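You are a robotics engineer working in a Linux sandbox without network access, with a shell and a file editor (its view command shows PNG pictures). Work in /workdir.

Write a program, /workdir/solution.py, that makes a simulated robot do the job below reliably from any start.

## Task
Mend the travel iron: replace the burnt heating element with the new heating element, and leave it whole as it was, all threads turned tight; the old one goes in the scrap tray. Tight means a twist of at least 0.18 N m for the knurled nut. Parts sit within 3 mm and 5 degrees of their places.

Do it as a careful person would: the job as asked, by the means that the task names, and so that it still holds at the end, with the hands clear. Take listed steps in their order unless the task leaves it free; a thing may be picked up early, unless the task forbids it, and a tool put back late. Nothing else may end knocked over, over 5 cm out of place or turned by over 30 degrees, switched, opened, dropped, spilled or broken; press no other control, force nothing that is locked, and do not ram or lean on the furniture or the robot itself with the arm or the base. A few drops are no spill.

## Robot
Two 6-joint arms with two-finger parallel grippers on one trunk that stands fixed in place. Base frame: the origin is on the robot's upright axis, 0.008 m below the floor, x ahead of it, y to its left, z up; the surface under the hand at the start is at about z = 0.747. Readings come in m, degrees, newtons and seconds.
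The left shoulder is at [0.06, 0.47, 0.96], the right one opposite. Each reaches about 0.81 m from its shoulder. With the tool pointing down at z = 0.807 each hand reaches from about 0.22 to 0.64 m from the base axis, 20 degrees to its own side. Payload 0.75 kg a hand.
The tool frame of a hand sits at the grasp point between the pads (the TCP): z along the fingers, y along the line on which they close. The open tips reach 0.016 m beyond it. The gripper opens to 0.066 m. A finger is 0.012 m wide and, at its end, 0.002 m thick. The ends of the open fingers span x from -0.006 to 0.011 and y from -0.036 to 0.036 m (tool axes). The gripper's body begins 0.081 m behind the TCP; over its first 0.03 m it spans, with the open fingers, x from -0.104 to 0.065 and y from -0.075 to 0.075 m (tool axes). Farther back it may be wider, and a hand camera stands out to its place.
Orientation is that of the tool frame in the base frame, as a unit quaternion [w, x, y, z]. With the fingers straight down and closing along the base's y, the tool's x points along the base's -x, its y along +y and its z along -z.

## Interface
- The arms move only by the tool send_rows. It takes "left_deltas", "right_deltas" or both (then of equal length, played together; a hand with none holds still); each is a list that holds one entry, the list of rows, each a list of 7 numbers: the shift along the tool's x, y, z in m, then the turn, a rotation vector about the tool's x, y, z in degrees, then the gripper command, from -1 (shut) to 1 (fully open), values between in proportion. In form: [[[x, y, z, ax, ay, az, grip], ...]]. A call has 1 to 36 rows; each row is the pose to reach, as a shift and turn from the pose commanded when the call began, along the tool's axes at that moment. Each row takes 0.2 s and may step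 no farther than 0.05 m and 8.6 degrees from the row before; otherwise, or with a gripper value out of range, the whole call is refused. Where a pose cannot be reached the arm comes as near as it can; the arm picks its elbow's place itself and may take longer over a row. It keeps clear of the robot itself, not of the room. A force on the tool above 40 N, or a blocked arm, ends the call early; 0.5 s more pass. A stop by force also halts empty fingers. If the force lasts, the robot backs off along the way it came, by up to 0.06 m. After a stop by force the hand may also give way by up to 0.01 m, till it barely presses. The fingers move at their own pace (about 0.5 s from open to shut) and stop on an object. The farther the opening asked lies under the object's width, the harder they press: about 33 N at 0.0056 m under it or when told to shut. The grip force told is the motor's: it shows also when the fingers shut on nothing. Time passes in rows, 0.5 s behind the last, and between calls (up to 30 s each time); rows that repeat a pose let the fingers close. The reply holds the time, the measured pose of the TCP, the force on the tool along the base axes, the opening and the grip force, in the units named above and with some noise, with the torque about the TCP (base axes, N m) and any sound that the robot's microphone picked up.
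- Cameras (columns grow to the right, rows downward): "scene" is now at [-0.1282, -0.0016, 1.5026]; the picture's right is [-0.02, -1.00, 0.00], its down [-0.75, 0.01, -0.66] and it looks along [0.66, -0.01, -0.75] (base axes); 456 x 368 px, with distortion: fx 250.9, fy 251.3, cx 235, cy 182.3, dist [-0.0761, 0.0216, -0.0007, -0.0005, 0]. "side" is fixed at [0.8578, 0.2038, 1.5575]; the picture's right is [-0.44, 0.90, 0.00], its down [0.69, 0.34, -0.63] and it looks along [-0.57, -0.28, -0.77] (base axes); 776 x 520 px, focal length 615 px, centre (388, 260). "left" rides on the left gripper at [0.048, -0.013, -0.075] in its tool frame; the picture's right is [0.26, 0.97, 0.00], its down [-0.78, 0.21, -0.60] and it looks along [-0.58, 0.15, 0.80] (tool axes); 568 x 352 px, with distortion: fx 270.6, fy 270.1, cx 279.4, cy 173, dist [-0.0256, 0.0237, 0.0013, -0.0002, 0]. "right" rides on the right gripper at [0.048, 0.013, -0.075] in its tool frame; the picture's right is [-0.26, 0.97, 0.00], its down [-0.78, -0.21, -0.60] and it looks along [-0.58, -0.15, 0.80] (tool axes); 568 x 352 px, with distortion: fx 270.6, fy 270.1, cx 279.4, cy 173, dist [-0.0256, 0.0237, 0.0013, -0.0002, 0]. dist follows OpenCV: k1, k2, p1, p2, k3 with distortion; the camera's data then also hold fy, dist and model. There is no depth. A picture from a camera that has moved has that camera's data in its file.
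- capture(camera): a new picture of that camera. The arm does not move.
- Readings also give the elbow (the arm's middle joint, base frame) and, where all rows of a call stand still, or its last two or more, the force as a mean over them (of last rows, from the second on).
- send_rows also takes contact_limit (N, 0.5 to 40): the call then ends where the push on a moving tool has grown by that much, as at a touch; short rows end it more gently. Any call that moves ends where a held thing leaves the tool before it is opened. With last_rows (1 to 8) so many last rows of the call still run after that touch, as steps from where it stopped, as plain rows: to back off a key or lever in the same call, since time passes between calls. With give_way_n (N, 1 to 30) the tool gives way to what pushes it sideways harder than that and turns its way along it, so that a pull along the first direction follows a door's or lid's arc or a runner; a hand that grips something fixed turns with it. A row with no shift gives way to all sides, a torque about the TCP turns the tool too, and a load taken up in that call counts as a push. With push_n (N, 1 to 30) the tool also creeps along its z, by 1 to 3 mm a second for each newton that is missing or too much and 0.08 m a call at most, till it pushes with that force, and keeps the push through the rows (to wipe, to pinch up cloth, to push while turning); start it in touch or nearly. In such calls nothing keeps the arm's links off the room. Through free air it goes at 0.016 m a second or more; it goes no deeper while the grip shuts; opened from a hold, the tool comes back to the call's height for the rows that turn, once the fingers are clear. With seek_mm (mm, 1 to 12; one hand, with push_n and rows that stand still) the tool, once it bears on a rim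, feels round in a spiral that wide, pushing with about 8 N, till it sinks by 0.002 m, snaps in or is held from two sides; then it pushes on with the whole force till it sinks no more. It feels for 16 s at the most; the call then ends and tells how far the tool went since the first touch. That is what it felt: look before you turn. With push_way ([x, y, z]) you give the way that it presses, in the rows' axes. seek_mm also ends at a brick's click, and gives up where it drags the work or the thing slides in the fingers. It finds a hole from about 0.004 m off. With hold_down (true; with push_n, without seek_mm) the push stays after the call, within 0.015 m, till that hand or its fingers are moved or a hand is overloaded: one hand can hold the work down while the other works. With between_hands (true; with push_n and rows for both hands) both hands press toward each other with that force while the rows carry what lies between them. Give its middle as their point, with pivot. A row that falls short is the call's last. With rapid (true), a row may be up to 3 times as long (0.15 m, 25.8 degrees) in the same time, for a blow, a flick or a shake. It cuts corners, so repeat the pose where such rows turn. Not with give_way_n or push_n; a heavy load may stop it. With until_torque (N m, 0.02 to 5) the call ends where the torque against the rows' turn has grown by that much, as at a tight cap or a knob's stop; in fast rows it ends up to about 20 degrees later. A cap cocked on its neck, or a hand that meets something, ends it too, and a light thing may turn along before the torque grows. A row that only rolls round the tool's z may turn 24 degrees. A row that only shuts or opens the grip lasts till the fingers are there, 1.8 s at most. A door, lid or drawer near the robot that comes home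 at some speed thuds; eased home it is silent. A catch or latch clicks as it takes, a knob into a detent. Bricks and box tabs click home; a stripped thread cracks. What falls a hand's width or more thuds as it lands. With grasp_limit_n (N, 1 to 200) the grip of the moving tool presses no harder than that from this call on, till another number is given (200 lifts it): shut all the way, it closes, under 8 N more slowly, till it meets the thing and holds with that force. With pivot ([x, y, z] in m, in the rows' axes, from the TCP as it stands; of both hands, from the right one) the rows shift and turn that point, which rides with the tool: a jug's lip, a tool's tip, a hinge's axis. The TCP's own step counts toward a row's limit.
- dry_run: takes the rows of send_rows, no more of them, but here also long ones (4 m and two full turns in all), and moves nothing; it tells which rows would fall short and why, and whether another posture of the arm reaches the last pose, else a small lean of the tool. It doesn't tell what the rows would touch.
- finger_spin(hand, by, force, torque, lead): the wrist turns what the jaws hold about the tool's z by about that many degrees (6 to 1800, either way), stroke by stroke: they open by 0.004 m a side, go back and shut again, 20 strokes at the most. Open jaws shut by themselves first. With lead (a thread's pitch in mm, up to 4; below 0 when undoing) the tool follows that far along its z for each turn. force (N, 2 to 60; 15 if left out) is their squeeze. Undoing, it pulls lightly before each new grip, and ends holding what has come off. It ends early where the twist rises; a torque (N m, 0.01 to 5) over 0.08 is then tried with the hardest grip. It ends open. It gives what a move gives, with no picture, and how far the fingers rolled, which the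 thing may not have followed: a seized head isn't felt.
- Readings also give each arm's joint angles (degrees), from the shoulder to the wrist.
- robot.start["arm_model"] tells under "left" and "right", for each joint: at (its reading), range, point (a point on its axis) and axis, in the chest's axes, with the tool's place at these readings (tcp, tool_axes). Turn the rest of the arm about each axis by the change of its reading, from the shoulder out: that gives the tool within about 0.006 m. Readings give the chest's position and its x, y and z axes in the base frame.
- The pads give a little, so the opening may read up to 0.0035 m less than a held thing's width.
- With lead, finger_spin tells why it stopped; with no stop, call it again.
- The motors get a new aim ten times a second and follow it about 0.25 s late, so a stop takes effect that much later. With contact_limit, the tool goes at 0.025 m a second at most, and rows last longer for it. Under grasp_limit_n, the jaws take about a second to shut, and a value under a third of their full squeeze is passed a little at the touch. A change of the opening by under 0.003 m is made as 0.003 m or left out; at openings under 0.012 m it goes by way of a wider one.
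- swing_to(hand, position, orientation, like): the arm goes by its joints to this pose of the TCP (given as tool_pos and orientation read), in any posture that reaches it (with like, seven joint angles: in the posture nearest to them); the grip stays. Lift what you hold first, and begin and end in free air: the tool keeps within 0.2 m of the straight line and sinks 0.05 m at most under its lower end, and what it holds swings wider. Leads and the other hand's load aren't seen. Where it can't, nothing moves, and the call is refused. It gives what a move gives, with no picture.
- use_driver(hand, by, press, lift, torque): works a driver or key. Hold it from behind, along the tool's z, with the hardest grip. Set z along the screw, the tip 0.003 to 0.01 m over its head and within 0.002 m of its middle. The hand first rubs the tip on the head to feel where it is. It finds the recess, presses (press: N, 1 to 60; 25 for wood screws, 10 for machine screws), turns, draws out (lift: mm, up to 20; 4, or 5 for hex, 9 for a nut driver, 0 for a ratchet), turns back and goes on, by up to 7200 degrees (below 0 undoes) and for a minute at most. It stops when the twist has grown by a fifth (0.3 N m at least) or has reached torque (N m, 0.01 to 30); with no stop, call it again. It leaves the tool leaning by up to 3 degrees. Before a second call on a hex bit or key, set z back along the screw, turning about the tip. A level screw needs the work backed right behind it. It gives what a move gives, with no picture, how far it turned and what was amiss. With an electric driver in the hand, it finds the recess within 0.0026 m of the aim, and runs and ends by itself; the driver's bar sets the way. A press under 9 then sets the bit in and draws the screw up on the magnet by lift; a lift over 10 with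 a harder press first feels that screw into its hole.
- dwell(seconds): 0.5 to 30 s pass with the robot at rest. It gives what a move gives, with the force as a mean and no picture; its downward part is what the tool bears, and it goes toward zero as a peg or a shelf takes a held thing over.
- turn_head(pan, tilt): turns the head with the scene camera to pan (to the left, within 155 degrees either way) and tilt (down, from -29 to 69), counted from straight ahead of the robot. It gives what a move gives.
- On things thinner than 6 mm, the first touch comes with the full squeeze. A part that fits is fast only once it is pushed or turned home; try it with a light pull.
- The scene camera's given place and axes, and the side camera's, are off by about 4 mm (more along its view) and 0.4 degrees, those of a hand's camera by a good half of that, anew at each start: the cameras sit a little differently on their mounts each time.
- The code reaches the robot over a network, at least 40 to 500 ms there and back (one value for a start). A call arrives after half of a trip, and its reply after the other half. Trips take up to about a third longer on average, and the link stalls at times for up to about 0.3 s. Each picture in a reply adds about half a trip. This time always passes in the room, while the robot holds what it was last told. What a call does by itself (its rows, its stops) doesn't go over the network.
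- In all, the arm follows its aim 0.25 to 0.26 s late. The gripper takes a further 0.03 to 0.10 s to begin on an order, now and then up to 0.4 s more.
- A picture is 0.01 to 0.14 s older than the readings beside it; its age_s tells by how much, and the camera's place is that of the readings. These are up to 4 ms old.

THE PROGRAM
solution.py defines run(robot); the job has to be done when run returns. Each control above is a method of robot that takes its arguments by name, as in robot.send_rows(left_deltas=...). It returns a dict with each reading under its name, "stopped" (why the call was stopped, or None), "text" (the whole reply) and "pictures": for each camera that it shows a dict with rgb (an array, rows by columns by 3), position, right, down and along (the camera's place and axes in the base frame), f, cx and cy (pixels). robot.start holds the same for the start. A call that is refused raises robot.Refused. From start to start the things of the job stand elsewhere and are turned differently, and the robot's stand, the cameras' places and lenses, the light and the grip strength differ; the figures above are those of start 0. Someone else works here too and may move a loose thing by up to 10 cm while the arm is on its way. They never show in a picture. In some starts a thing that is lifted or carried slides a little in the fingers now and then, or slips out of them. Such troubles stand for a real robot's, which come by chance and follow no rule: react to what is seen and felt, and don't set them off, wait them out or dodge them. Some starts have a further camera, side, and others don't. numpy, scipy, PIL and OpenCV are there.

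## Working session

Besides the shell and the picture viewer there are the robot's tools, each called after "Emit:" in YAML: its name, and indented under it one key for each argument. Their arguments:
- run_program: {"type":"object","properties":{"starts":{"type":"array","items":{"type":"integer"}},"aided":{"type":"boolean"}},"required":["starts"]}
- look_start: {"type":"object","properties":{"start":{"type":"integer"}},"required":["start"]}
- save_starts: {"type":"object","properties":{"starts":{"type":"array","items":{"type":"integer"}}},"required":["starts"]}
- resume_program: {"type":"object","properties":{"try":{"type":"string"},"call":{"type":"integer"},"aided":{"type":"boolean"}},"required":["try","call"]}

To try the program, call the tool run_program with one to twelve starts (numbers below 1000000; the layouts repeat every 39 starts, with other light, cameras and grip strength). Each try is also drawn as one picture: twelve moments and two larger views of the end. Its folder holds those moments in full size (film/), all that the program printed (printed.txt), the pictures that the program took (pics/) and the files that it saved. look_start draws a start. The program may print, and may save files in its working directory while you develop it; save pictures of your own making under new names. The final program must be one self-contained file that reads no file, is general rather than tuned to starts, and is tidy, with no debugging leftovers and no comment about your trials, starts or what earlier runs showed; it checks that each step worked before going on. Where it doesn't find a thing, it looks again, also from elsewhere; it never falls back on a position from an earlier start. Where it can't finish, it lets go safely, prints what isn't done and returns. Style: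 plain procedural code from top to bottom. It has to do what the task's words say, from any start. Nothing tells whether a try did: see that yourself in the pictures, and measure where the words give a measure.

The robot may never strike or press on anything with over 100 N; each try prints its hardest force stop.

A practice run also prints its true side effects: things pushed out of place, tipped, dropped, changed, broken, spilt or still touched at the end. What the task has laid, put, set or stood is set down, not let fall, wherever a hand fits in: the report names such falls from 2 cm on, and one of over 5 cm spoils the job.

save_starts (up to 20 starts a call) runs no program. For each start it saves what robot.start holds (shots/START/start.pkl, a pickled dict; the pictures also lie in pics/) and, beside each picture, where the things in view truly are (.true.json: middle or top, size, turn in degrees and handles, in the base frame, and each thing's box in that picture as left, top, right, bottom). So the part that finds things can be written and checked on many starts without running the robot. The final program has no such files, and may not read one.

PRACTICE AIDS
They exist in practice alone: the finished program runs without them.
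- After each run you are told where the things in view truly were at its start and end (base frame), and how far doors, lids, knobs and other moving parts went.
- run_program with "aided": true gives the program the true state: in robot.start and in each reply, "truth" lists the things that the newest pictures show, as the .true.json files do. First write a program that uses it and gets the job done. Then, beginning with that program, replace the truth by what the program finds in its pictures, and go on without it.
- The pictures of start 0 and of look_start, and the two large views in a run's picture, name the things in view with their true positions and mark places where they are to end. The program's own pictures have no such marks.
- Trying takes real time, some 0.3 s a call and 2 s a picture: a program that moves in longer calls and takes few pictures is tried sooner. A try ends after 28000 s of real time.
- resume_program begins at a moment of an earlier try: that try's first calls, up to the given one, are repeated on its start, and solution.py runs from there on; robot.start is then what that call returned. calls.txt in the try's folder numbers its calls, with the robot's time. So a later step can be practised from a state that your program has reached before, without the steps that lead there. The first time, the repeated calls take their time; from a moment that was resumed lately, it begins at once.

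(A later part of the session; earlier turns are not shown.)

```bash
cd /workdir; cat src/f_seeing.py src/g_planning.py
```

```text
# ---------------------------------------------------------------- seeing

# How far off a guess may be: shift and turn along the base axes or, in the hand, the tool's.
LEVEL = np.array([0.008, 0.008, 0.0002, 0.05, 0.05, 6])
LYING = np.array([0.008, 0.008, 0.001, 0.2, 0.2, 6])
LOOSE = np.array([0.008, 0.008, 0.008, 6, 6, 6])
ON_PINS = np.array([0.0003, 0.0003, 0.004, 0, 0, 0])
IN_HAND = np.array([0.001, 0.0005, 0.0001, 0.05, 0.2, 1])
SLIDING = np.array([0.005, 0.0005, 0.004, 0.5, 10, 2])
CONVINCING = 0.45


def middle_of(cell, name, pose=None):
    return apply(cell.poses[name] if pose is None else pose, MIDDLES[name] * cell.size)


def fingers_seen(mount, opening):
    return [(FINGERS[side], inverse(mount) @ shift(0, side * opening / 2, 0)) for side in (1, -1)]


def parts_seen(cell, camera, poses):
    return [(MODELS[name], inverse(camera) @ pose @ scaled(cell.size)) for name, pose in poses.items()]


def hand_view(arm):
    """A new picture from the hand, with the camera's pose corrected."""
    view = make_view(arm.robot.capture(camera=arm.hand)["pictures"][arm.hand])
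    arm.joints = joints_for(arm.hand, view.pose @ inverse(arm.stated_mount))
    view.pose, view.blinds = where(arm) @ arm.mount, fingers_seen(arm.mount, arm.opening)
    return view


def fit(cell, view, poses, spread, pivot=None):
    """Fit parts, by name and guessed pose, as one body. Gives their poses and the share of contour found."""
    if pivot is None:
        pivot = shift(*np.mean([middle_of(cell, *part) for part in poses.items()], 0))
    others = view.blinds + parts_seen(cell, view.pose, {name: cell.poses[name] for name in cell.stack if name not in poses})

    def placed(x):
        change = pivot @ to_pose(x * spread) @ inverse(pivot)
        return {name: change @ pose for name, pose in poses.items()}

    x, (samples,) = align([view], lambda x: parts_seen(cell, view.pose, placed(x)) + others)
    weight = samples.weight * (samples.body < len(poses))
    return placed(x), weight @ samples.support / (weight.sum() + 3)


def lying(cell, name, spot, attitude):
    """The part's pose on the table, turned so, with its middle over the spot."""
    sized = attitude @ scaled(cell.size)
    lowest = apply(sized, MODELS[name].points)[:, 2].min()
    return shift(*(spot[:2] - apply(sized, MIDDLES[name])[:2]), cell.table - lowest) @ attitude


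def settled(cell, name, pose):
    """The pose flat on the table that this one comes close to, or None."""
    for face in FACES[name]:
        rest = lying(cell, name, middle_of(cell, name, pose), turn("z", yaw_of(pose @ inverse(face))) @ face)
        if length(apply(rest - pose, MODELS[name].points)).max() < 0.005:
            return rest


def see_load(cell, arm):
    """Take a picture and find how the held part sits in the fingers. Gives the view."""
    view, name = hand_view(arm), arm.held
    fits = [fit(cell, view, {name: where(arm) @ arm.hold}, spread, where(arm) @ shift(0, 0, 0.008))
            for spread in (IN_HAND, SLIDING)]
    poses, share = fits[int(fits[1][1] > fits[0][1] + 0.08)]
    view.shows_load = share > CONVINCING
    if view.shows_load:
        arm.hold = inverse(where(arm)) @ poses[name]
    view.blinds += parts_seen(cell, view.pose, poses)
    return view


def locate(cell, arm, name):
    """Find a part with the hand's camera, from where the hand is. The iron is found as a whole."""
    view = see_load(cell, arm) if arm.held else hand_view(arm)
    if name in cell.stack:
        poses, share = fit(cell, view, {part: cell.poses[part] for part in cell.stack}, LEVEL)
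    else:
        poses, share = fit(cell, view, {name: cell.poses[name]}, LOOSE)
        for guess in (cell.poses[name], poses[name]):
            rest = settled(cell, name, guess)
            if rest is not None:
                level, level_share = fit(cell, view, {name: rest}, LYING)
                if level_share > share - 0.06:
                    poses, share = level, level_share
                    break
    if share < CONVINCING:
        cell.lost.add("sole" if name in cell.stack else name)
        raise Trouble(f"the {name} is not where it was")
    cell.poses.update(poses)
    return view


def height_on_pins(cell, arm, name):
    """See how high over its seat the topmost part of the iron stands."""
    view = locate(cell, arm, "sole")
    poses, share = fit(cell, view, {name: cell.poses[name]}, ON_PINS)
    if share < CONVINCING:
        cell.stack.remove(name)
        cell.lost.add(name)
        raise Trouble(f"the {name} is not on the iron")
    height = gap(cell.poses["sole"], poses[name])[2]
    cell.poses[name] = raised(cell.poses["sole"], height)
    return height


def fit_mount(arm, views):
    """Find how the camera truly sits on the hand, from the outlines of the open fingers."""
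    def mount(x):
        return arm.stated_mount @ to_pose(x * [0.002, 0.002, 0.003, 0.25, 0.25, 0.25])

    x, _ = align(views, lambda x: fingers_seen(mount(x), WIDEST))
    arm.mount = mount(x)


def fit_offsets(cell, sightings):
    """Find the joints' offsets and the iron's size and place from sightings: (arm, joints, pose in the camera)."""
    middle, guess = shift(0, 0, 0.04), cell.poses["sole"]
    guess = shift(*guess[:2, 3], cell.table) @ turn("z", yaw_of(guess))

    def unpack(x):
        offsets = dict(zip(HANDS, x[:12].reshape(2, 6) * [1, 0.5, 0.7, 2, 2, 2.5]))
        return offsets, 1 + 0.06 * x[12], nudged(guess, [*x[13:16] * 0.015, 0, 0, x[16] * 10])

    def misses(x):
        offsets, growth, iron = unpack(x)
        return np.array([gap(iron @ middle, tool_at(arm.hand, joints + offsets[arm.hand]) @ arm.mount
                             @ scaled(growth) @ seen @ scaled(1 / growth) @ middle)
                         for arm, joints, seen in sightings]) / [0.0005, 0.0005, 0.0006, 0.25, 0.25, 0.25]

    x = least_squares(lambda x: np.r_[misses(x).ravel(), x], np.zeros(17), loss="soft_l1", f_scale=2).x
    if np.abs(misses(x)).max() > 10:
        raise Trouble("the views of the iron disagree")
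    offsets, growth, iron = unpack(x)
    for arm in cell.arms:
        arm.offsets = offsets[arm.hand]
    cell.size, cell.table = cell.size * growth, iron[2, 3]
    cell.poses.update({name: iron for name in cell.stack})


# ---------------------------------------------------------------- planning

DOWN = turn("y", 180)
TIPS = shift(0, 0, 0.016)
LOWEST, HIGHEST = np.array([[-60, -60, 28, -140, 14, -166], [110, 67.5, 165, 140, 120, 166]])
# Balls that cover the open hand: x, y, z and radius in the tool's frame.
HAND = np.array([(4, 35, 4, 8), (4, -35, 4, 8), (2, 42, -20, 16), (2, -42, -20, 16), (0, 50, -55, 26),
                 (0, -50, -55, 26), (48, 0, -85, 25), (0, 42, -112, 38), (0, -42, -112, 38), (-72, 0, -112, 36),
                 (0, 0, -150, 45), (0, 0, -200, 50)]) / 1000
# Where the fingertips take each part (x, z), and how wide it is there.
GRIPS = {"handle": (0.0045, 0.081, 0.025), "nut": (0, 0.046, 0.026), "hood": (0.018, 0.0335, 0.032),
         "burnt element": (0.012, 0.0135, 0.056), "new element": (0.012, 0.0135, 0.056)}


def shoulder_of(arm):
    return apply(MIRROR[arm.hand], SHOULDER)


def nearest_arm(cell, point):
    return min(cell.arms, key=lambda arm: length(point[:2] - shoulder_of(arm)[:2]))


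def other_arm(cell, arm):
    return cell.arms[arm is cell.arms[0]]


def in_reach(arm, pose):
    joints = joints_for(arm.hand, pose)
    return ((joints > LOWEST) & (joints < HIGHEST)).all() and all(length(joints - bad) > 20 for bad in arm.barred)


def cloud(cell, name, pose):
    """Points all over a part."""
    model = MODELS[name]
    return apply(pose @ scaled(cell.size), np.vstack([model.points, model.points[model.faces].mean(1)])[::3])


def obstacles(cell, but=()):
    """What stands on the table, as points to look up."""
    carried = [arm.held for arm in cell.arms]
    return cKDTree(np.vstack([cell.clutter] + [cloud(cell, name, pose) for name, pose in cell.poses.items()
                                               if name not in but and name not in carried]))


def hand_balls(pose, opening):
    inward = np.sign(HAND[:, 1]) * (HAND[:, 2] > -0.06) * (WIDEST - opening) / 2
    return apply(pose, HAND[:, :3] - np.outer(inward, [0, 1, 0])), HAND[:, 3]


def room_from_robot(points):
    """Distance from the beam that carries the robot's shoulders, and from their columns."""
    columns = np.hypot(points[:, 0] - SHOULDER[0], np.abs(points[:, 1]) + SHOULDER[1]) - 0.09
    return np.minimum(np.maximum(points[:, 0] - 0.175, points[:, 2] - 0.835), columns)


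def room_for_hand(cell, things, pose, opening=WIDEST):
    """The hand's least distance from the things, the table and the beam."""
    balls, radius = hand_balls(pose, opening)
    table = np.where(radius > 0.02, balls[:, 2] - cell.table, 1)
    return (np.min([things.query(balls)[0], room_from_robot(balls), table], 0) - radius).min()


def travel(cell, arm, pose):
    """Go to the pose, as high over the things as the hand and its load need."""
    if arm.jolted:
        renew_aim(arm)
    start, things = meant(arm), obstacles(cell)
    load = cloud(cell, arm.held, arm.hold)[::3] if arm.held else apply(TIPS, HAND[:2, :3])
    for level in np.arange(min(start[2, 3], pose[2, 3]), 2, 0.015):
        ends = [raised(end, max(0, level - end[2, 3])) for end in (start, pose)]
        if level > cell.table + 0.2 or all(
                min(room_for_hand(cell, things, step), things.query(apply(step, load))[0].min(),
                    apply(step, load)[:, 2].min() - cell.table) > 0.022
                for step in between(arm.hand, *ends, np.linspace(0, 1, 25))):
            break
    glide(arm, *ends, pose, pace=0.02 if arm.held else 0.027)
    renew_aim(arm)
    check_arrival(arm, pose, 0.02)


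def go_home(cell, arm):
    """Take the arm aside, out of the other's way and out of the head's view."""
    home = MIRROR[arm.hand] @ shift(0.3, -0.58, 1.03) @ turn("z", -25) @ DOWN @ MIRROR[arm.hand]
    if length(gap(where(arm), home)[:3]) > 0.03:
        travel(cell, arm, home)


def vantage(cell, arm, point, distance, spin):
    """A pose from which the hand's camera sees the point, between the fingers or beside its load.

    The wrist is rolled as near to spin as can be.
    """
    ray = np.array([0.62 if arm.hand == "left" else -0.62, -0.33, 1] if arm.held else [0, -0.1, 1])
    seen = apply(arm.mount, ray / length(ray) * distance)
    outward = turn("z", bearing(point - shoulder_of(arm)))
    things, choices = obstacles(cell), []
    for lean in range(0, 60, 10):
        for spin in range(0, 360, 15):
            pose = shift(*point) @ outward @ turn("y", -lean) @ turn("z", spin) @ DOWN @ shift(*-seen)
            if in_reach(arm, pose) and room_for_hand(cell, things, pose) > 0.022:
                hidden = room_from_robot(np.linspace((pose @ arm.mount)[:3, 3], point - [0.07, 0, 0], 30)).min() < 0
                choices.append((abs(spin_of(arm, pose) - spin) + 3 * lean + 200 * hidden, pose))
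    if not choices and distance < 0.45:
        return vantage(cell, arm, point, distance + 0.03, spin)
    if not choices:
        raise Trouble(f"the {arm.hand} hand can't get a view of {point.round(2)}")
    return min(choices, key=lambda choice: choice[0])[1]


def opening_for(cell, name):
    return min(GRIPS[name][2] * cell.size + 0.018, WIDEST)


def grasps(cell, name):
    """Poses of the tool in the part's frame, the upright ones first."""
    x, z, _ = np.array(GRIPS[name]) * cell.size
    tips = [shift(x, 0, z + abs(lean) / 12000) @ turn("y", lean) for lean in (0, 12, -12, 24, -24, 36, -36)]
    if name == "nut":
        tips = [tips[0] @ turn("z", spin) for spin in range(0, 180, 30)]
    if name == "handle":
        tips += [shift(x, 0, 0.094 * cell.size) @ turn("x", lean) @ shift(0, 0, -depth)
                 for lean, depth in ((18, 0.013), (-18, 0.013), (70, 0.004), (-70, 0.004))]
    return [tip @ turn("z", spin) @ DOWN @ inverse(TIPS) for tip in tips for spin in (0, 180)]


def strain(arm, pose):
    """How awkward a pose is: leaning, near the wrist's stop or at arm's length."""
    joints = joints_for(arm.hand, pose)
    return tilt_of(pose @ DOWN) + abs(joints[5]) / 20 + max(0, 55 - joints[2])


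def ways_to_grasp(cell, things, name, place, among):
    """Those (arm, grasp) pairs that work with the part at this place."""
    def works(arm, pose):
        return (tilt_of(pose @ DOWN) < 75 and in_reach(arm, pose) and in_reach(arm, raised(pose, 0.06))
                and room_for_hand(cell, things, pose, opening_for(cell, name)) > 0.004)

    return [(arm, grasp) for arm, grasp in among if works(arm, place @ grasp)]


def free_places(cell, name, near):
    """Poses in which the part would stand on bare table, clear of all else, the roomiest and nearest first."""
    own = cloud(cell, name, lying(cell, name, np.zeros(2), np.eye(4)))[::4]
    parts = cKDTree(np.vstack([cloud(cell, *part) for part in cell.poses.items() if part[0] != name])[:, :2])
    spots = cell.bare[np.argsort(length(cell.bare - near[:2]))[:900]]
    for margin in (0.055, 0.04, 0.025):
        for spot in spots[(parts.query(spots)[0] > margin) & (cell.taken.query(spots)[0] > margin / 2)]:
            for yaw in range(0, 360, 20):
                ground = apply(turn("z", yaw), own)[:, :2] + spot
                if cell.taken.query(ground)[0].min() > margin / 2 and parts.query(ground)[0].min() > margin:
                    yield lying(cell, name, spot, turn("z", yaw))


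def plan_move(cell, name, goals):
    """The arm, grasp and place for carrying the part to one of the goals, or to a stop from which that can be done."""
    start, things = cell.poses[name], obstacles(cell, but=cell.stack + [name])
    every = [(arm, grasp) for arm in cell.arms for grasp in grasps(cell, name)]
    first = ways_to_grasp(cell, things if name in cell.stack else obstacles(cell, but=[name]), name, start, every)
    last = [way for goal in goals for way in ways_to_grasp(cell, things, name, goal, every)]

    def moves(place):
        return [Record(arm=arm, grasp=grasp, place=place, strain=strain(arm, start @ grasp) + strain(arm, place @ grasp))
                for arm, grasp in ways_to_grasp(cell, things, name, place, first)]

    direct = [move for goal in goals for move in moves(goal)]
    stops = []
    if first and last and not any(strain(move.arm, move.place @ move.grasp) < 30 for move in direct):
        for place in free_places(cell, name, np.array([0.33, 0.0])):
            onward = [strain(arm, place @ grasp) + min(strain(arm, goal @ grasp) for goal in goals)
                      for arm, grasp in ways_to_grasp(cell, things, name, place, last)]
            stops += [(move.strain + min(onward), move) for move in moves(place) if onward]
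            if len(stops) > 150:
                break
    if not direct and not stops:
        raise Trouble(f"there is no way to carry the {name}")
    return min([(move.strain, move) for move in direct] + [(cost + 20, move) for cost, move in stops],
               key=lambda choice: choice[0])[1]


def way_out(arm, pose):
    """Poses by which a hand leaves the iron toward its own shoulder."""
    back = np.append((shoulder_of(arm) - pose[:3, 3])[:2], 0)
    clear = raised(pose @ shift(0, 0, -0.04), 0.012)
    return [raised(pose, 0.012), clear] + [shift(*back / length(back) * far) @ raised(clear, far / 3) for far in (0.05, 0.12)]


def plan_pull(cell):
    """The arm and grasp for the handle, and the other hand's pose for pressing on the hood, in the iron's frame."""
    iron, things, choices = cell.poses["sole"], obstacles(cell, but=cell.stack[:3]), []
    worker = nearest_arm(cell, iron[:3, 3])
    helper = other_arm(cell, worker)
    pulls = ways_to_grasp(cell, obstacles(cell, cell.stack), "handle", iron, [(worker, g) for g in grasps(cell, "handle")])
    outward = bearing(iron[:3, 3] - shoulder_of(helper))
    for (x, y, penalty), veer, lean, spin in product(
            ((0.083, 0, 5), (0.01, 0.029, 0), (0.01, -0.029, 0), (-0.055, 0.028, 10), (-0.055, -0.028, 10)),
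            (0, 20, -20, 40, -40), (25, 35, 45, 55, 62), (0, 90, 180, 270)):
        pose = (shift(*apply(iron, np.array([x, y, 0.034]) * cell.size)) @ turn("z", outward + veer)
                @ turn("y", -lean) @ turn("z", spin) @ DOWN @ inverse(TIPS))
        path = [pose] + way_out(helper, pose)
        if all(in_reach(helper, step) and room_for_hand(cell, things, step, 0.008) > 0.005 for step in path):
            balls = np.array([hand_balls(step, 0.008)[0] for step in path])
            for _, grasp in pulls:
                apart = min((length(balls[:, :, None] - hand_balls(raised(iron @ grasp, height), 0.025)[0])
                             - HAND[:, 3] - HAND[:, 3:]).min() for height in (0, 0.03))
                choices.append((penalty + abs(veer) / 4 + strain(helper, pose) / 2 + strain(worker, iron @ grasp)
                                + 100 * length(pose[:3, 3] - shoulder_of(helper)) + 2000 * max(0, 0.025 - apart),
                                grasp, inverse(iron) @ pose))
                LOGP(choices[-1][0], x, y, veer, lean, spin, round(apart * 1e3), round(tilt_of(grasp @ DOWN)))
    if not choices:
        raise Trouble("the hands can't both reach the iron")
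    return worker, *min(choices, key=lambda choice: choice[0])[1:]
```

```bash
cd /workdir; cat src/h_handling.py
```

```text
# ---------------------------------------------------------------- handling

# How high over its seat a part is when it meets the pins' tips.
ENTRY = {"burnt element": 0.045, "new element": 0.045, "hood": 0.029, "nut": 0.015, "handle": 0.0135}
BROAD = ("new element", "hood")  # Held over the iron, these hide it from the hand's camera.
SNUG, TIGHT = 0.11, 0.27  # N m; tight is 0.18 and a margin for the friction in the wrist.
SWING = 155  # How far the wrist rolls to either side of its middle.


def go_to(cell, arm, pose):
    """Go to the pose with the other arm out of the way; an empty hand opens."""
    go_home(cell, other_arm(cell, arm))
    if not arm.held:
        arm.grip = WIDEST
    travel(cell, arm, pose)


def look_from(cell, arm, pose, name):
    go_to(cell, arm, pose)
    locate(cell, arm, name)


def look_at(cell, arm, name, spin):
    look_from(cell, arm, vantage(cell, arm, middle_of(cell, name), 0.22, spin), name)


def calibrate(cell, name):
    """Look at the iron from several sides with each hand, to learn the arms' errors and the iron's size."""
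    sightings, worker = [], nearest_arm(cell, middle_of(cell, name))
    for arm in (other_arm(cell, worker), worker):
        views = []
        for distance, spin in ((0.3, -40), (0.22, -130), (0.2, 0), (0.22, 130), (0.3, 50)):
            go_to(cell, arm, vantage(cell, arm, middle_of(cell, "nut"), distance, spin))
            views.append(hand_view(arm))
            pose = recognise(cell, views[-1], cell.stack)
            if pose is None:
                cell.lost.add(name)
                raise Trouble("the iron is not where it was")
            cell.poses.update(dict.fromkeys(cell.stack, pose))
            sightings.append((arm, arm.joints, inverse(views[-1].pose) @ pose))
        fit_mount(arm, views)
    fit_offsets(cell, sightings)


def close_on(cell, arm, name):
    set_grip(arm, 0)
    if not -0.008 < arm.opening - GRIPS[name][2] * cell.size < 0.004:
        raise Trouble(f"the fingers missed the {name}")
    arm.hold = inverse(where(arm)) @ cell.poses[name]
    arm.hold[1, 3] -= apply(arm.hold, np.array([GRIPS[name][0], 0, GRIPS[name][1] + 0.01]) * cell.size)[1]


def take_hold(cell, arm, name, grasp):
    """Close the fingers on a part, after a last look at it."""
    def tool(height):
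        return raised(cell.poses[name] @ grasp, height)

    look_from(cell, arm, tool(0.055), name)
    arm.grip = opening_for(cell, name)
    glide(arm, tool(0.03), pace=0.012)
    trim = home_in(arm, tool(0.018), 0.001)
    glide(arm, nudged(tool(0), trim), pace=0.004)
    if gap(tool(0), where(arm))[2] > 0.006:
        raise Trouble(f"the fingers met something on their way to the {name}")
    close_on(cell, arm, name)


def lift(cell, arm, name):
    """Lift the part in the fingers clear of the table or the pins."""
    height = 0.03
    if name in cell.stack:
        cell.stack.remove(name)
        height = ENTRY[name] * cell.size + 0.015 - height_over_seat(cell, arm)
    arm.held = name
    glide(arm, raised(meant(arm), height), pace=0.005)
    see_load(cell, arm)


def height_over_seat(cell, arm):
    return (inverse(cell.poses["sole"]) @ where(arm) @ arm.hold)[2, 3]


def let_go(cell, arm):
    if arm.held:
        cell.poses[arm.held], arm.held = where(arm) @ arm.hold, None
    start = raised(meant(arm), gap(meant(arm), where(arm))[2])
    set_grip(arm, min(arm.opening + 0.02, WIDEST))
    glide(arm, raised(start @ shift(0, 0, -0.025), 0.002), raised(start @ shift(0, 0, -0.03), 0.03), pace=0.01)
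    set_grip(arm, WIDEST)


def set_down(cell, arm, place):
    """Lower the held part till its place bears it, and see where it has come to lie."""
    name = arm.held
    travel(cell, arm, raised(place, 0.025) @ inverse(arm.hold))
    see_load(cell, arm)
    glide(arm, *[raised(place, height) @ inverse(arm.hold) for height in (0.015, -0.004)], pace=0.004)
    let_go(cell, arm)
    locate(cell, arm, name)


def park(cell, arm):
    """Stand the held part on the table, well within the arm's reach."""
    things, iron = obstacles(cell), cell.poses["sole"][:3, 3]
    for place in free_places(cell, arm.held, (iron + shoulder_of(arm) + [0.33, 0, 0]) / 2):
        if (0.23 < length(place[:2, 3] - shoulder_of(arm)[:2]) < 0.56
                and ways_to_grasp(cell, things, arm.held, place, [(arm, inverse(arm.hold))])):
            return set_down(cell, arm, place)
    raise Trouble(f"there is no room to put the {arm.held} down")


def pick_up(cell, name, move):
    take_hold(cell, move.arm, name, move.grasp)
    lift(cell, move.arm, name)


def bring_in_reach(cell, name, goals):
    """Change hands on the table till one arm can carry the part to one of the goals. Gives that last move."""
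    for _ in range(4):
        move = plan_move(cell, name, goals)
        if any(move.place is goal for goal in goals):
            return move
        pick_up(cell, name, move)
        set_down(cell, move.arm, move.place)
    raise Trouble(f"the {name} doesn't get within reach")


def pull_handle(cell):
    """Pull the handle off its pins while the other hand holds the iron down."""
    worker, grasp, press = plan_pull(cell)
    helper = other_arm(cell, worker)
    take_hold(cell, worker, "handle", grasp)
    start, spot = meant(worker), cell.poses["sole"] @ press
    path = way_out(helper, spot)
    helper.grip = 0.008
    travel(cell, helper, path[-1])
    try:
        glide(helper, *path[-2::-1], spot, pace=0.012)
        for pull in range(4, 33, 4):
            glide(helper, spot, push=min(pull + 4, 24))
            glide(worker, raised(start, 0.003), push=-pull)
            if "pop" in worker.heard or height_over_seat(cell, worker) > 0.007:
                lift(cell, worker, "handle")
                return worker
        raise Trouble("the handle doesn't come off")
    finally:
        glide(worker, meant(worker))
        glide(helper, spot)
        glide(helper, *path, pace=0.015)
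        helper.grip = WIDEST
        go_home(cell, helper)


def over_stud(cell, arm, height, spin):
    """The tool's pose for a nut that high above its seat, spin degrees clockwise from the wrist's middle."""
    pose = cell.poses["sole"] @ shift(0, 0, height) @ grasps(cell, "nut")[0]
    return pose @ turn("z", spin - spin_of(arm, pose))


def go_to_nut(cell, spin):
    arm = nearest_arm(cell, middle_of(cell, "nut"))
    look_from(cell, arm, over_stud(cell, arm, 0.06, spin), "sole")
    arm.grip = opening_for(cell, "nut")
    glide(arm, over_stud(cell, arm, 0.028, spin), pace=0.012)
    return arm


def grip_nut(cell, arm, spin):
    """With the open fingers over the nut, wind the wrist back and take a new grip. Gives the nut's height."""
    roll(arm, spin - spin_of(arm, meant(arm)))
    height = height_on_pins(cell, arm, "nut")
    home_in(arm, over_stud(cell, arm, height, spin), 0.001)
    close_on(cell, arm, "nut")
    glide(arm, meant(arm), push=4)
    return height


def leave_nut(cell, arm):
    if arm.push:
        glide(arm, meant(arm))
    set_grip(arm, opening_for(cell, "nut"))
    glide(arm, raised(meant(arm), 0.02))
    renew_aim(arm)


def undo_nut(cell):
    """Unscrew the nut stroke by stroke, till it follows a light pull."""
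    arm = go_to_nut(cell, SWING)
    for stroke in range(16):
        height = grip_nut(cell, arm, SWING)
        if stroke:
            roll(arm, -2 * SWING)
        else:
            LOG('CASE undo', height * 1e3)
            for i in range(12):
                roll(arm, -3, 1)
                TRUE('nut', 'hood')
        TRUE('nut', 'hood')
        if height > 0.0045:
            start, level = meant(arm), where(arm)[2, 3]
            glide(arm, raised(start, 0.008), pace=0.004)
            LOG('pull', height * 1e3, (where(arm)[2, 3] - level) * 1e3)
            if where(arm)[2, 3] > level + 0.004:
                lift(cell, arm, "nut")
                return arm
            glide(arm, start)
        leave_nut(cell, arm)
    raise Trouble("the nut doesn't come off")


def take_off(cell, name):
    if name in cell.stack and name != "hood":
        return park(cell, pull_handle(cell) if name == "handle" else undo_nut(cell))
    move = bring_in_reach(cell, name, [cell.poses["sole"]])
    pick_up(cell, name, move)
    park(cell, move.arm)


def in_tray(cell, name):
    find_tray(cell)
    return (np.abs(apply(inverse(cell.tray), middle_of(cell, name))) < [0.045, 0.035, 0.02]).all()


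def scrap(cell, name):
    if in_tray(cell, name):
        return
    foot = shift(-MIDDLES[name][0] * cell.size, 0, -0.012 * cell.size)
    move = bring_in_reach(cell, name, [cell.tray @ turn("z", spin) @ foot for spin in (0, 180)])
    arm = move.arm
    pick_up(cell, name, move)
    travel(cell, arm, vantage(cell, arm, cell.tray[:3, 3], 0.28, spin_of(arm, move.place @ move.grasp)))
    view, floor = hand_view(arm), np.mgrid[-0.08:0.08:17j, -0.04:0.04:9j, 0:1].reshape(3, -1).T
    LOG('bare in tray', look_up(view, materials(cell, view)[..., STUFF.table], apply(cell.tray, floor), 0).mean())
    if look_up(view, materials(cell, view)[..., STUFF.table], apply(cell.tray, floor), 0).mean() > 0.08:
        raise Trouble("the scrap tray is not where it was")
    set_down(cell, arm, move.place)
    if not in_tray(cell, name):
        raise Trouble(f"the {name} has missed the scrap tray")


def over_seat(cell, arm, height):
    """The tool's pose that holds its part so high above the seat."""
    return cell.poses["sole"] @ shift(0, 0, height) @ inverse(arm.hold)


def enter_pins(cell, arm):
    """Lower the held part till the pins are in its holes, trying round about while it rests on their tips.

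    Gives the trim with which it went in.
    """
    entry = ENTRY[arm.held] * cell.size
    for attempt in range(12):
        travel(cell, arm, over_seat(cell, arm, entry + 0.02))
        view = see_load(cell, arm) if arm.held in BROAD else locate(cell, arm, "sole")
        if not view.shows_load:
            raise Trouble(f"the {arm.held} has slid in the fingers")
        aside = shift(*turn("z", 137 * attempt)[:3, 0] * 0.0011 * np.sqrt(attempt))
        trim = home_in(arm, aside @ over_seat(cell, arm, entry + 0.004), 0.0006)
        TRUE(arm.held, 'hood')
        glide(arm, nudged(aside @ over_seat(cell, arm, entry - 0.011), trim), pace=0.002)
        LOG('entered', round(entry * 1e3, 1), to_step(inverse(cell.poses["sole"]) @ where(arm) @ arm.hold) * MM)
        TRUE(arm.held, 'hood')
        if height_over_seat(cell, arm) < entry - 0.004:
            return trim
    raise Trouble(f"the {arm.held} doesn't go on")


def press_home(arm, pose):
    """Press harder and harder, till the fit snaps or the arm's force limit is near."""
    for push in range(6, 37, 3):
        glide(arm, pose, push=push)
        if "snap" in arm.heard or length(arm.force) > 33:
            break
    glide(arm, pose)


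def put_on(cell, name):
    """Put a part on the iron's pins, unless it is on them already."""
    if name in cell.stack:
        return
    move = bring_in_reach(cell, name, [cell.poses["sole"]])
    arm, seated = move.arm, move.place @ move.grasp
    look_from(cell, arm, raised(seated, ENTRY[name] + 0.025), "sole")
    pick_up(cell, name, move)
    if name in BROAD:
        # A view past the load only tells whether the iron was moved; the empty hand's is finer.
        finer = dict(cell.poses)
        look_at(cell, arm, "sole", spin_of(arm, seated))
        if length(gap(finer["sole"], cell.poses["sole"])[:3]) < 0.005:
            cell.poses = finer
    if name == "nut":
        arm.hold = arm.hold @ turn("z", -SWING - spin_of(arm, seated))
    trim = enter_pins(cell, arm)
    if name == "nut":
        roll(arm, 2 * SWING, until_torque=SNUG)
    elif name == "handle":
        press_home(arm, nudged(over_seat(cell, arm, 0), trim))
    else:
        glide(arm, nudged(over_seat(cell, arm, -0.005), trim), pace=0.003)
    height = height_over_seat(cell, arm)
    if name != "nut" and height > 0.005:
        raise Trouble(f"the {name} doesn't reach its seat")
    let_go(cell, arm)
    cell.stack.append(name)
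    cell.poses[name] = raised(cell.poses["sole"], height if name == "nut" else 0)
    LOG('height', height * 1e3, height_on_pins(cell, arm, name) * 1e3)
    if name != "nut":
        cell.poses[name] = cell.poses["sole"]
    TRUE(name, 'hood')


def wring(arm):
    """Turn the snug nut on by small steps, till it is well tight or the pads slide. Gives the highest torque."""
    torques = [0]
    for _ in range(22):
        roll(arm, 2, 1)
        TRUE('nut', 'hood')
        torques.append(arm.moment[2])
        if min(torques[-2:]) > TIGHT + 0.06:
            break
    return np.convolve(torques, [0.5, 0.5]).max()


def tighten(cell, name):
    """Run the nut down and turn it tight. Where it binds before it is down, turn it back."""
    put_on(cell, name)
    arm, snug = go_to_nut(cell, -SWING), False
    for _ in range(20):
        down = grip_nut(cell, arm, -SWING) < 0.003
        torque = 0
        if snug and down:
            LOG('CASE wring')
            torque = wring(arm)
        else:
            snug = bool(roll(arm, 2 * SWING, 9 if down else 23, until_torque=SNUG))
            TRUE(name, 'hood')
        if snug and not down:
            roll(arm, -SWING - spin_of(arm, meant(arm)))
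        leave_nut(cell, arm)
        if torque > TIGHT:
            return print(f"The nut is tight: {torque:.2f} N m at the wrist.")
    raise Trouble("the nut doesn't get tight")
```

```bash
cd /workdir; cat src/i_finding.py src/j_job.py; cat dev/trace.py dev/build.py dev/ed.py dev/tr.sh dev/show.py
```

```text
# ---------------------------------------------------------------- finding

def table_grid(step):
    return np.mgrid[0.15:0.8:step, -0.75:0.75:step].transpose(1, 2, 0)


def look_up(view, image, points, outside):
    """An image's values where these points show."""
    seen = apply(inverse(view.pose), points)
    pixels = to_pixels(view, seen)
    shown = in_picture(view, pixels, 0) & (seen[..., 2] > 0.03)
    values = image[tuple(np.moveaxis(np.rint(pixels * shown[..., None]).astype(int), -1, 0)[::-1])]
    values[~shown] = outside
    return values


def on_table(cell, spots, height=0):
    return np.insert(spots, 2, cell.table + height, -1)


def materials(cell, view):
    """For each pixel, the chance of each material."""
    tints = tint(view.rgb)
    samples, table = look_up(view, tints, on_table(cell, table_grid(0.01)), 9).reshape(-1, 3), TABLE_TINT
    for width in (0.12, 0.08, 0.05, 0.04, 0.03, 0.03):
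        weights = np.exp(-0.5 * length((samples - table) / [0.6, width, width]) ** 2)
        table = (weights @ samples + table) / (weights.sum() + 1)
    misses = ((tints[:, :, None] - table - TINTS) / TINT_SPREADS) ** 2
    chances = (1 + misses.sum(-1) / 6) ** -4.5 / TINT_SPREADS.prod(-1)
    return chances / chances.sum(-1, keepdims=True)


def plan_view(cell, names, pose):
    """Points on and around the parts as seen from high above, with the material at each."""
    corners = apply(pose @ scaled(cell.size), np.vstack([MODELS[name].points for name in names]))
    low, high = corners.min(0) - 0.012, corners.max(0) + 0.012
    rays = np.mgrid[low[0]:high[0]:17j, low[1]:high[1]:11j].reshape(2, -1).T * [1, -1] / 9
    camera = shift(0, 0, cell.table + 9) @ turn("x", 180)
    depth, stuff = cast_rays(rays, parts_seen(cell, camera, dict.fromkeys(names, pose)))
    return apply(camera, np.c_[rays * depth[:, None], depth]), stuff


def likely_poses(cell, view, names, count):
    """Poses on the table at which the picture's colours suit the parts, the best first."""
    chances = materials(cell, view)
    chances[..., 0] = chances[..., :3].sum(-1)
    scored = []
    for face in FACES[names[0]]:
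        pose = lying(cell, names[0], np.zeros(2), face)
        points, stuff = plan_view(cell, names, pose)
        weights = np.where(stuff > 0, 0.65 / np.sum(stuff > 0), 0.35 / np.sum(stuff == 0))
        own = cv2.dilate(chances[..., np.unique(stuff)[1:]].sum(-1), None)
        spots = table_grid(0.006).reshape(-1, 2)
        spots = spots[look_up(view, own, on_table(cell, spots, points[stuff > 0, 2].mean() - cell.table), 0) > 0.5]
        spots = np.insert(spots[::len(spots) // 3000 + 1], 2, 0, 1)
        index = np.arange(own.size).reshape(own.shape)
        for yaw in range(0, 360, 12):
            pixels = look_up(view, index, spots[:, None] + apply(turn("z", yaw), points), -1)
            scores = np.log(0.05 + (pixels >= 0) * chances.reshape(own.size, -1)[pixels, stuff]) @ weights
            scored += [(scores[i], spots[i], turn("z", yaw) @ pose) for i in np.argsort(-scores)[:150]]
    chosen = []
    for score, spot, pose in sorted(scored, key=lambda entry: -entry[0]):
        if score > -2 and len(chosen) < count and all(
                length(spot - near) > 0.05 or length(gap(pose, other)[3:]) > 60 for near, other in chosen):
            chosen.append((spot, pose))
    return [shift(*spot) @ pose for spot, pose in chosen]


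def recognise(cell, view, names):
    """The pose at which both the contours and the colours of the parts show in the view, or None."""
    chances, found, guesses = materials(cell, view), [], [cell.poses[name] for name in names[:1] if name in cell.poses]
    for guess, height in product(likely_poses(cell, view, names, 5), (0,) if "sole" in names else (0.005, 0.04)):
        to_camera = view.pose[:3, 3] - middle_of(cell, names[0], guess)
        guesses.append(shift(*to_camera * height / to_camera[2]) @ guess)
    for guess in guesses:
        poses = dict.fromkeys(names, guess)
        for spread in (1.5 * LOOSE, LOOSE):
            poses, share = fit(cell, view, poses, spread)
        points, stuff = plan_view(cell, names, poses[names[0]])
        seen = apply(inverse(view.pose), points[stuff > 0])
        _, shown = cast_rays(seen[:, :2] / seen[:, 2:], parts_seen(cell, view.pose, poses))
        colour = look_up(view, chances, points[stuff > 0], 0)[np.arange(len(shown)), shown].mean()
        LOG('   candidate %.2f %.2f' % (share, colour), middle_of(cell, names[0], poses[names[0]]) * 1e3)
        if share > CONVINCING and colour > 0.27:
            found.append((share + colour / 2, poses[names[0]]))
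    return max(found, key=lambda entry: entry[0], default=(0, None))[1]


def map_table(cell, view):
    """Note where the table is bare, and where something other than a tray or a known part stands on it."""
    spots = table_grid(0.015)
    chances = look_up(view, cv2.blur(materials(cell, view), (3, 3)), on_table(cell, spots), 0)
    _, patches = cv2.connectedComponents(np.uint8(chances[..., 0] > 0.5), connectivity=4)
    if not patches.any():
        raise Trouble("the table doesn't show")
    bare = patches == np.bincount(patches[patches > 0]).argmax()
    top = cv2.fillConvexPoly(np.zeros(bare.shape, np.uint8), cv2.convexHull(cv2.findNonZero(np.uint8(bare))), 1)
    seen = apply(inverse(view.pose), on_table(cell, spots)).reshape(-1, 3)
    known = cast_rays(seen[:, :2] / seen[:, 2:], parts_seen(cell, view.pose, cell.poses))[1].reshape(bare.shape) > 0
    flat = chances[..., [STUFF.red, STUFF.cloth, STUFF.blue, STUFF.black]].sum(-1) > 0.5
    clutter = cv2.morphologyEx(top & ~bare & ~cv2.dilate(np.uint8(known | flat), None), cv2.MORPH_OPEN, None) > 0
    cell.bare, cell.taken, cell.clutter = spots[bare], cKDTree(spots[~bare]), on_table(cell, spots[clutter], 0.09)


def red_patches(cell, view):
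    """The red patches on the table, the most tray-like first: pose, and how far the shape is from a tray's."""
    bare, patches = materials(cell, view)[..., 0], []
    red = cv2.morphologyEx(np.uint8(tint(view.rgb)[..., 1] > 0.55), cv2.MORPH_OPEN, None)
    for border in cv2.findContours(red, cv2.RETR_EXTERNAL, cv2.CHAIN_APPROX_NONE)[0]:
        rim = cv2.convexHull(np.float32(on_level(view, border, cell.table + 0.01)[:, :2] * 1000))
        middle, sides, angle = cv2.minAreaRect(rim)
        pose = shift(*np.array(middle) / 1000, cell.table + 0.005) @ turn("z", angle + 90 * (sides[0] < sides[1]))
        around = on_table(cell, (middle + 1.3 * (rim[:, 0] - middle)) / 1000)
        if min(sides) > 20 and look_up(view, bare, around, 0).mean() > 0.25:
            misfit = abs(max(sides) / 200 - 1), abs(min(sides) / 120 - 1), 1 - cv2.contourArea(rim) / np.prod(sides)
            patches.append((pose, max(misfit)))
    return sorted(patches, key=lambda patch: patch[1])


def head_view(cell):
    for arm in cell.arms:
        go_home(cell, arm)
    cell.robot.turn_head(pan=0, tilt=52)
    return make_view(cell.robot.capture(camera="scene")["pictures"]["scene"])


def look_for(cell, words, last, glimpses, find):
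    """Look with the hands till find gives a pose: at its last place, where the head glimpses it, then all over."""
    def spots():
        yield from last
        yield from glimpses(head_view(cell))
        yield from ((x, y) for y in (0.1, 0.3, 0.5, -0.1, -0.3, -0.5) for x in (0.3, 0.5))

    for spot, spin in zip(spots(), cycle((0, 90, -90))):
        point = on_table(cell, np.clip(spot[:2], (0.22, -0.7), (0.65, 0.7)), 0.02)
        arm = nearest_arm(cell, point)
        go_to(cell, arm, vantage(cell, arm, point, 0.33, spin))
        pose = find(hand_view(arm))
        if pose is not None:
            return pose
    raise Trouble(f"the {words} is nowhere to be seen")


def find_tray(cell):
    cell.tray = look_for(cell, "scrap tray", [] if cell.tray is None else [cell.tray[:3, 3]],
                         lambda view: [pose[:3, 3] for pose, _ in red_patches(cell, view)[:2] * 2],
                         lambda view: next((pose for pose, misfit in red_patches(cell, view) if misfit < 0.17), None))


def search(cell, name):
    """Find a loose part, or the sole with all that is on it, wherever it has got to."""
    names, last = cell.stack if name == "sole" else [name], cell.poses.get(name)
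    pose = look_for(cell, name, [] if last is None else [middle_of(cell, name)],
                    lambda view: [middle_of(cell, name, pose) for pose in likely_poses(cell, view, names, 5)],
                    lambda view: recognise(cell, view, names))
    if name == "sole":
        pose = lying(cell, name, middle_of(cell, name, pose), turn("z", yaw_of(pose)))
    if name == "handle" and pose[:3, 0] @ last[:3, 0] < 0:
        pose = pose @ shift(2 * MIDDLES[name][0] * cell.size, 0, 0) @ turn("z", 180)
    cell.poses.update(dict.fromkeys(names, pose))
    if name != "sole":
        look_at(cell, nearest_arm(cell, middle_of(cell, name)), name, 0)
    cell.lost.discard(name)


# ---------------------------------------------------------------- the job

def survey(cell, name):
    search(cell, name)
    map_table(cell, head_view(cell))


STEPS = (
    ("finding the iron", search, "sole"),
    ("measuring the arms against the iron", calibrate, "sole"),
    ("finding the new element", survey, "new element"),
    ("pulling the handle off", take_off, "handle"),
    ("undoing the nut", take_off, "nut"),
    ("lifting the hood off", take_off, "hood"),
    ("putting the burnt element in the scrap tray", scrap, "burnt element"),
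    ("fitting the new element", put_on, "new element"),
    ("fitting the hood", put_on, "hood"),
    ("starting the nut on its thread", put_on, "nut"),
    ("turning the nut tight", tighten, "nut"),
    ("pressing the handle home", put_on, "handle"),
)


def begin(robot):
    cell = Record(robot=robot, arms=[], poses={}, size=1.0, table=0.745, lost=set(), tray=None, clutter=np.zeros((0, 3)),
                  stack=["sole", "burnt element", "hood", "nut", "handle"])
    for hand in HANDS:
        arm = Record(robot=robot, hand=hand, offsets=np.zeros(6), slack=0, grip=WIDEST, held=None, barred=[])
        note(arm, robot.start)
        halt_here(arm)
        arm.mount = arm.stated_mount = inverse(where(arm)) @ make_view(robot.start["pictures"][hand]).pose
        cell.arms.append(arm)
    return cell


def on_pins(cell, name):
    own = inverse(cell.poses["sole"]) @ cell.poses[name]
    off = apply(own - np.eye(4), MIDDLES[name] * cell.size)
    return (length(off[:2]) < 0.005 and abs(off[2]) < (0.012 if name in ("nut", "handle") else 0.004)
            and tilt_of(own) < 10 and (name == "nut" or abs(yaw_of(own)) < 5))


def empty_hand(cell, arm):
    if arm.held and arm.opening > 0.008:
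        park(cell, arm)
    elif arm.grip < WIDEST:
        cell.lost |= {arm.held} - {None}
        let_go(cell, arm)


def recover(cell):
    """After trouble, empty the hands and find what has been lost."""
    for arm in cell.arms:
        empty_hand(cell, arm)
    for name in [name for name in MODELS if name in cell.lost]:
        search(cell, name)
        if name not in cell.stack and on_pins(cell, name):
            cell.stack.append(name)
            cell.poses[name] = cell.poses["sole"]


def persist(cell, words, step, name):
    """Try a step till it works. Tells whether it did."""
    for _ in range(7):
        try:
            recover(cell)
            step(cell, name)
            return True
        except (Trouble, cell.robot.Refused) as trouble:
            print(f"While {words}: {trouble}")
    return False


def run(robot):
    cell = begin(robot)
    for number, step in enumerate(STEPS):
        if not persist(cell, *step):
            print("Not done:", "; ".join(words for words, _, _ in STEPS[number:]))
            break
    else:
        print("The iron is mended.")
    for arm in cell.arms:
        with suppress(Trouble, robot.Refused):
            empty_hand(cell, arm)
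        with suppress(Trouble, robot.Refused):
            go_home(cell, arm)


import pickle as _pk, time as _tm
np.set_printoptions(precision=1,suppress=True,linewidth=200)
_T=dict(pics=[],n=0,last=None,truth=None,f=open('trace.txt','w'))
def LOG(*a): print(_T['n'],*a,file=_T['f'],flush=True)
def LOGP(*a): pass
MM=np.array([1e3,1e3,1e3,1,1,1])
def TRUE(*names):
    for t in _T['truth'] or []:
        if any(n.split()[0] in t['name'] for n in names): LOG('  true',t['name'][-14:],t['centre'],t['yaw'],t['tilt'],t['foot_top_z'])
class _Robot:
    def __init__(s,r): s.r=r; s.start=r.start; s.Refused=r.Refused
    def __getattr__(s,n):
        def f(**kw):
            
            try: r=getattr(s.r,n)(**kw)
            except s.Refused as e: LOG('REFUSED',n,e); raise
            _T['n']+=1; _T['truth']=r.get('truth')
            if n=='capture':
                p=dict(r['pictures'][kw['camera']]); p['rgb']=cv2.imencode('.png',p['rgb'])[1]
                _T['pics'].append(dict(pic=p,cam=kw['camera'],n=_T['n'],truth=r.get('truth'),fits=[]))
            elif n not in('dry_run','turn_head'):
                h=kw.get('hand') or ('left' if 'left_deltas' in kw else 'right')
                LOG('   .',n[:5],h[0],'t%.0f'%r['t'],np.array(r[h+'_tool_pos'])*1e3,'q5',r[h+'_joint angles'][6],'F',r[h+'_force'],'Mz',r[h+'_moment'][2],'op%.1f'%(r[h+'_opening']*1e3),r[h+'_finger_force'],'STOP '+r['stopped'] if r['stopped'] else '','HEARD '+r['heard'] if r.get('heard') else '')
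            return r
        return f
def _wrap():
    G=globals()
    def deco(n,after):
        o=G[n]
        def f(*a,**k):
            r=o(*a,**k); after(r,*a,**k); return r
        G[n]=f
    def a_fit(r,cell,view,poses,spread,pivot=None):
        n=list(poses)[0]; m=shift(*MIDDLES[n]*cell.size)
        if not _T.get('quiet'): LOG(' fit',len(_T['pics'])-1,'+'.join(poses),'%.2f'%r[1],gap(poses[n]@m,r[0][n]@m)*MM,'tilt%.1f'%tilt_of(r[0][n]),*['ERR %s %.0f t%d'%((apply(r[0][n],MIDDLES[n]*cell.size)-t['centre'])*1e3,wrap(yaw_of(r[0][n])-t['yaw']),t['tilt']) for t in _T['truth'] or [] if n.split()[0] in t['name']])
        _T['pics'][-1]['fits'].append(dict(guess=dict(poses),poses=r[0],score=r[1],size=cell.size,camera=view.pose,spread=spread,quiet=_T.get('quiet'),blinds=[([k for k,v in {**MODELS,**FINGERS}.items() if v is m][0],p) for m,p in view.blinds]))
    deco('fit',a_fit)
    rec=G['recognise']
    def recognise(*a):
        _T['quiet']=True
        try: return rec(*a)
        finally: _T['quiet']=False
    G['recognise']=recognise
    deco('home_in',lambda r,arm,pose,within:LOG(' home_in miss',gap(where(arm),pose)*MM,'trim',r*MM,'q',arm.joints))
    deco('fit_offsets',lambda r,cell,s:LOG(' calib size %.4f table %.4f'%(cell.size,cell.table),*[a.offsets for a in cell.arms]))
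    def step(n):
        o=G[n]
        def f(*a,**k):
            LOG(n,*[x if isinstance(x,str) else getattr(x,'hand','') for x in a])
            return o(*a,**k)
        G[n]=f
    for n in 'find_tray search take_hold lift set_down park pull_handle undo_nut recover insert'.split():
        if n in G: step(n)
    _T['states']={}
    def top(i,o):
        def f(cell,name):
            st=Record(**{k:v for k,v in vars(cell).items() if k!='robot'}); st.arms=[Record(**{k:v for k,v in vars(a).items() if k!='robot'}) for a in cell.arms]
            _T['states'][_T['n']]=_pk.dumps((i,st)); _pk.dump(_T['states'],open('states.pkl','wb'))
            LOG('STEP',i,o.__name__,name)
            try: return o(cell,name)
            except Trouble as e: LOG('TROUBLE',e); raise
        return f
    G['STEPS']=[(w,top(i,o),n) for i,(w,o,n) in enumerate(G['STEPS'])]
    if '_RESUME' in G:
        import zlib,base64
        i,st=_pk.loads(zlib.decompress(base64.b64decode(_RESUME[1]))); G['STEPS']=G['STEPS'][i:_RESUME[2]]; _T['n']=_RESUME[0]
        def begin(robot):
            st.robot=robot
            for a in st.arms: a.robot=robot; a.barred=getattr(a,'barred',[])
            return st
        G['begin']=begin
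    o=G['run']
    def run(robot):
        t=_tm.time(); c=_tm.process_time()
        try: o(_Robot(robot))
        finally:
            LOG('END wall %.0f cpu %.0f pics %d'%(_tm.time()-t,_tm.process_time()-c,len(_T['pics']))); _pk.dump(_T['pics'],open('log.pkl','wb'))
    G['run']=run
_wrap()
# build.py [extra files] [resume=RUN:CALL[:endstep]]
import glob,sys,pickle,zlib,base64
s=''.join(open(f).read() for f in sorted(glob.glob('/workdir/src/*.py')))
for a in sys.argv[1:]:
    if a.startswith('resume='):
        r,n,*e=a[7:].split(':'); st=pickle.load(open(f'/workdir/runs/{r}/states.pkl','rb'))[int(n)]
        s+='\n_RESUME=(%s,%r,%s)\n'%(n,base64.b64encode(zlib.compress(st)),e[0] if e else None)
for f in sys.argv[1:]:
    if not f.startswith('resume='): s+='\n'+open(f).read()
open('/workdir/solution.py','w').write(s.rstrip()+'\n')
compile(s,'solution.py','exec'); print(len(s.splitlines()),'lines')
import dis,builtins
code=compile(s,'solution.py','exec'); stored={i.argval for i in dis.get_instructions(code) if i.opname=='STORE_NAME'}; used=set()
def walk(c):
    used.update(i.argval for i in dis.get_instructions(c) if i.opname in('LOAD_GLOBAL','LOAD_NAME'))
    for k in c.co_consts:
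        if hasattr(k,'co_code'): walk(k)
walk(code); print('undefined',used-stored-set(dir(builtins))-{'_RESUME'},'unused',stored-used-{'run','__doc__'})
def sub(f,a,b):
    import glob
    p=glob.glob('/workdir/src/'+f+'*')[0]; s=open(p).read(); assert s.count(a)==1,(f,a,s.count(a)); open(p,'w').write(s.replace(a,b))
def fn(f,name,text):
    """replace a whole top-level function"""
    import glob,re
    p=glob.glob('/workdir/src/'+f+'*')[0]; s=open(p).read(); m=re.search(r'^def %s\(.*?(?=^\S|\Z)'%name,s,re.S|re.M); assert m,name
    open(p,'w').write(s[:m.start()]+(text.strip('\n')+'\n\n\n' if text.strip() else '')+s[m.end():])
#!/bin/bash
# tr.sh run from to [all]
awk -v a=$2 -v b=$3 '$1>=a && $1<=b' /workdir/runs/$1/trace.txt | if [ -z "$4" ]; then grep -v '^[0-9]*    \. .*[0-9]  $'; else cat; fi | sed 's/burnt element/bur/g; s/new element/new/g; s/  */ /g; s/ron sole plate/sole/; s/send_ //' | cut -c1-170
# usage: show.py run scale ncols idx[:fit][@x,y,w] ...   draws logged fits
import sys; sys.path.insert(0,'/workdir/dev')
from lib import *
run_=glob.glob('/workdir/runs/'+sys.argv[1]+'*')[0] if not os.path.isdir('/workdir/runs/'+sys.argv[1]) else '/workdir/runs/'+sys.argv[1]
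L=pickle.load(open(run_+'/log.pkl','rb')); ims=[]
for a in sys.argv[4:]:
    crop=None
    if '@' in a: a,c=a.split('@'); crop=tuple(map(float,c.split(',')))
    i,*j=a.split(':'); e=L[int(i)]; p=dict(e['pic']); p['rgb']=cv2.imdecode(p['rgb'],1); v=make_view(p); s=None; txt=a
    if e['fits'] and j!=['n']:
        f=e['fits'][int(j[0]) if j else -1]
        bodies=[(MODELS[n],inverse(f['camera'])@P@scaled(f['size'])) for n,P in f['poses'].items()]+[({**MODELS,**FINGERS}[k],P) for k,P in f['blinds']]
        s=contours(v,bodies)
        if len(s.pixel):
            o,ft=find_edges(v,s,5); near=(ft*np.exp(-.5*(o/.7)**2)).sum(1); s.support=near/(near+.15)
        txt+=' %s %.2f'%(list(f['poses'])[-1],f['score'])
    v.rgb=np.asarray(p['rgb'],np.float32)
    ims.append(draw(v,s,float(sys.argv[2]),crop,txt))
grid(ims,int(sys.argv[3]))
```

```bash
cd /workdir; ls runs | tail -12; cat runs/028_start6/printed.txt | head -30; grep -n "STEP\|TROUBLE" runs/028_start6/trace.txt | cut -c1-200
```

```text
022_start0
022_start17
023_start17
024_start0
024_start17
025_start17
026_start17
027_start17
028_start1
028_start10
028_start6
028_start9
While starting the nut on its thread: stopped in row 3 (left hand): the held thing left the tool; the commanded pose is now the measured one
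While starting the nut on its thread: there is no way to carry the nut
While starting the nut on its thread: there is no way to carry the nut
While starting the nut on its thread: there is no way to carry the nut
While starting the nut on its thread: there is no way to carry the nut
While starting the nut on its thread: there is no way to carry the nut
While starting the nut on its thread: there is no way to carry the nut
Not done: starting the nut on its thread; turning the nut tight; pressing the handle home
2:0 STEP 0 search sole
18:12 STEP 1 calibrate sole
105:46 STEP 2 survey new element
127:60 STEP 3 take_off handle
176:98 STEP 4 take_off nut
358:213 STEP 5 take_off hood
386:231 STEP 6 scrap burnt element
429:267 STEP 7 put_on new element
507:318 STEP 8 put_on hood
551:345 STEP 9 put_on nut
582:368 TROUBLE stopped in row 3 (left hand): the held thing left the tool; the commanded pose is now the measured one
604:379 STEP 9 put_on nut
605:379 TROUBLE there is no way to carry the nut
607:379 STEP 9 put_on nut
608:379 TROUBLE there is no way to carry the nut
610:379 STEP 9 put_on nut
611:379 TROUBLE there is no way to carry the nut
613:379 STEP 9 put_on nut
614:379 TROUBLE there is no way to carry the nut
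616:379 STEP 9 put_on nut
617:379 TROUBLE there is no way to carry the nut
619:379 STEP 9 put_on nut
620:379 TROUBLE there is no way to carry the nut
```

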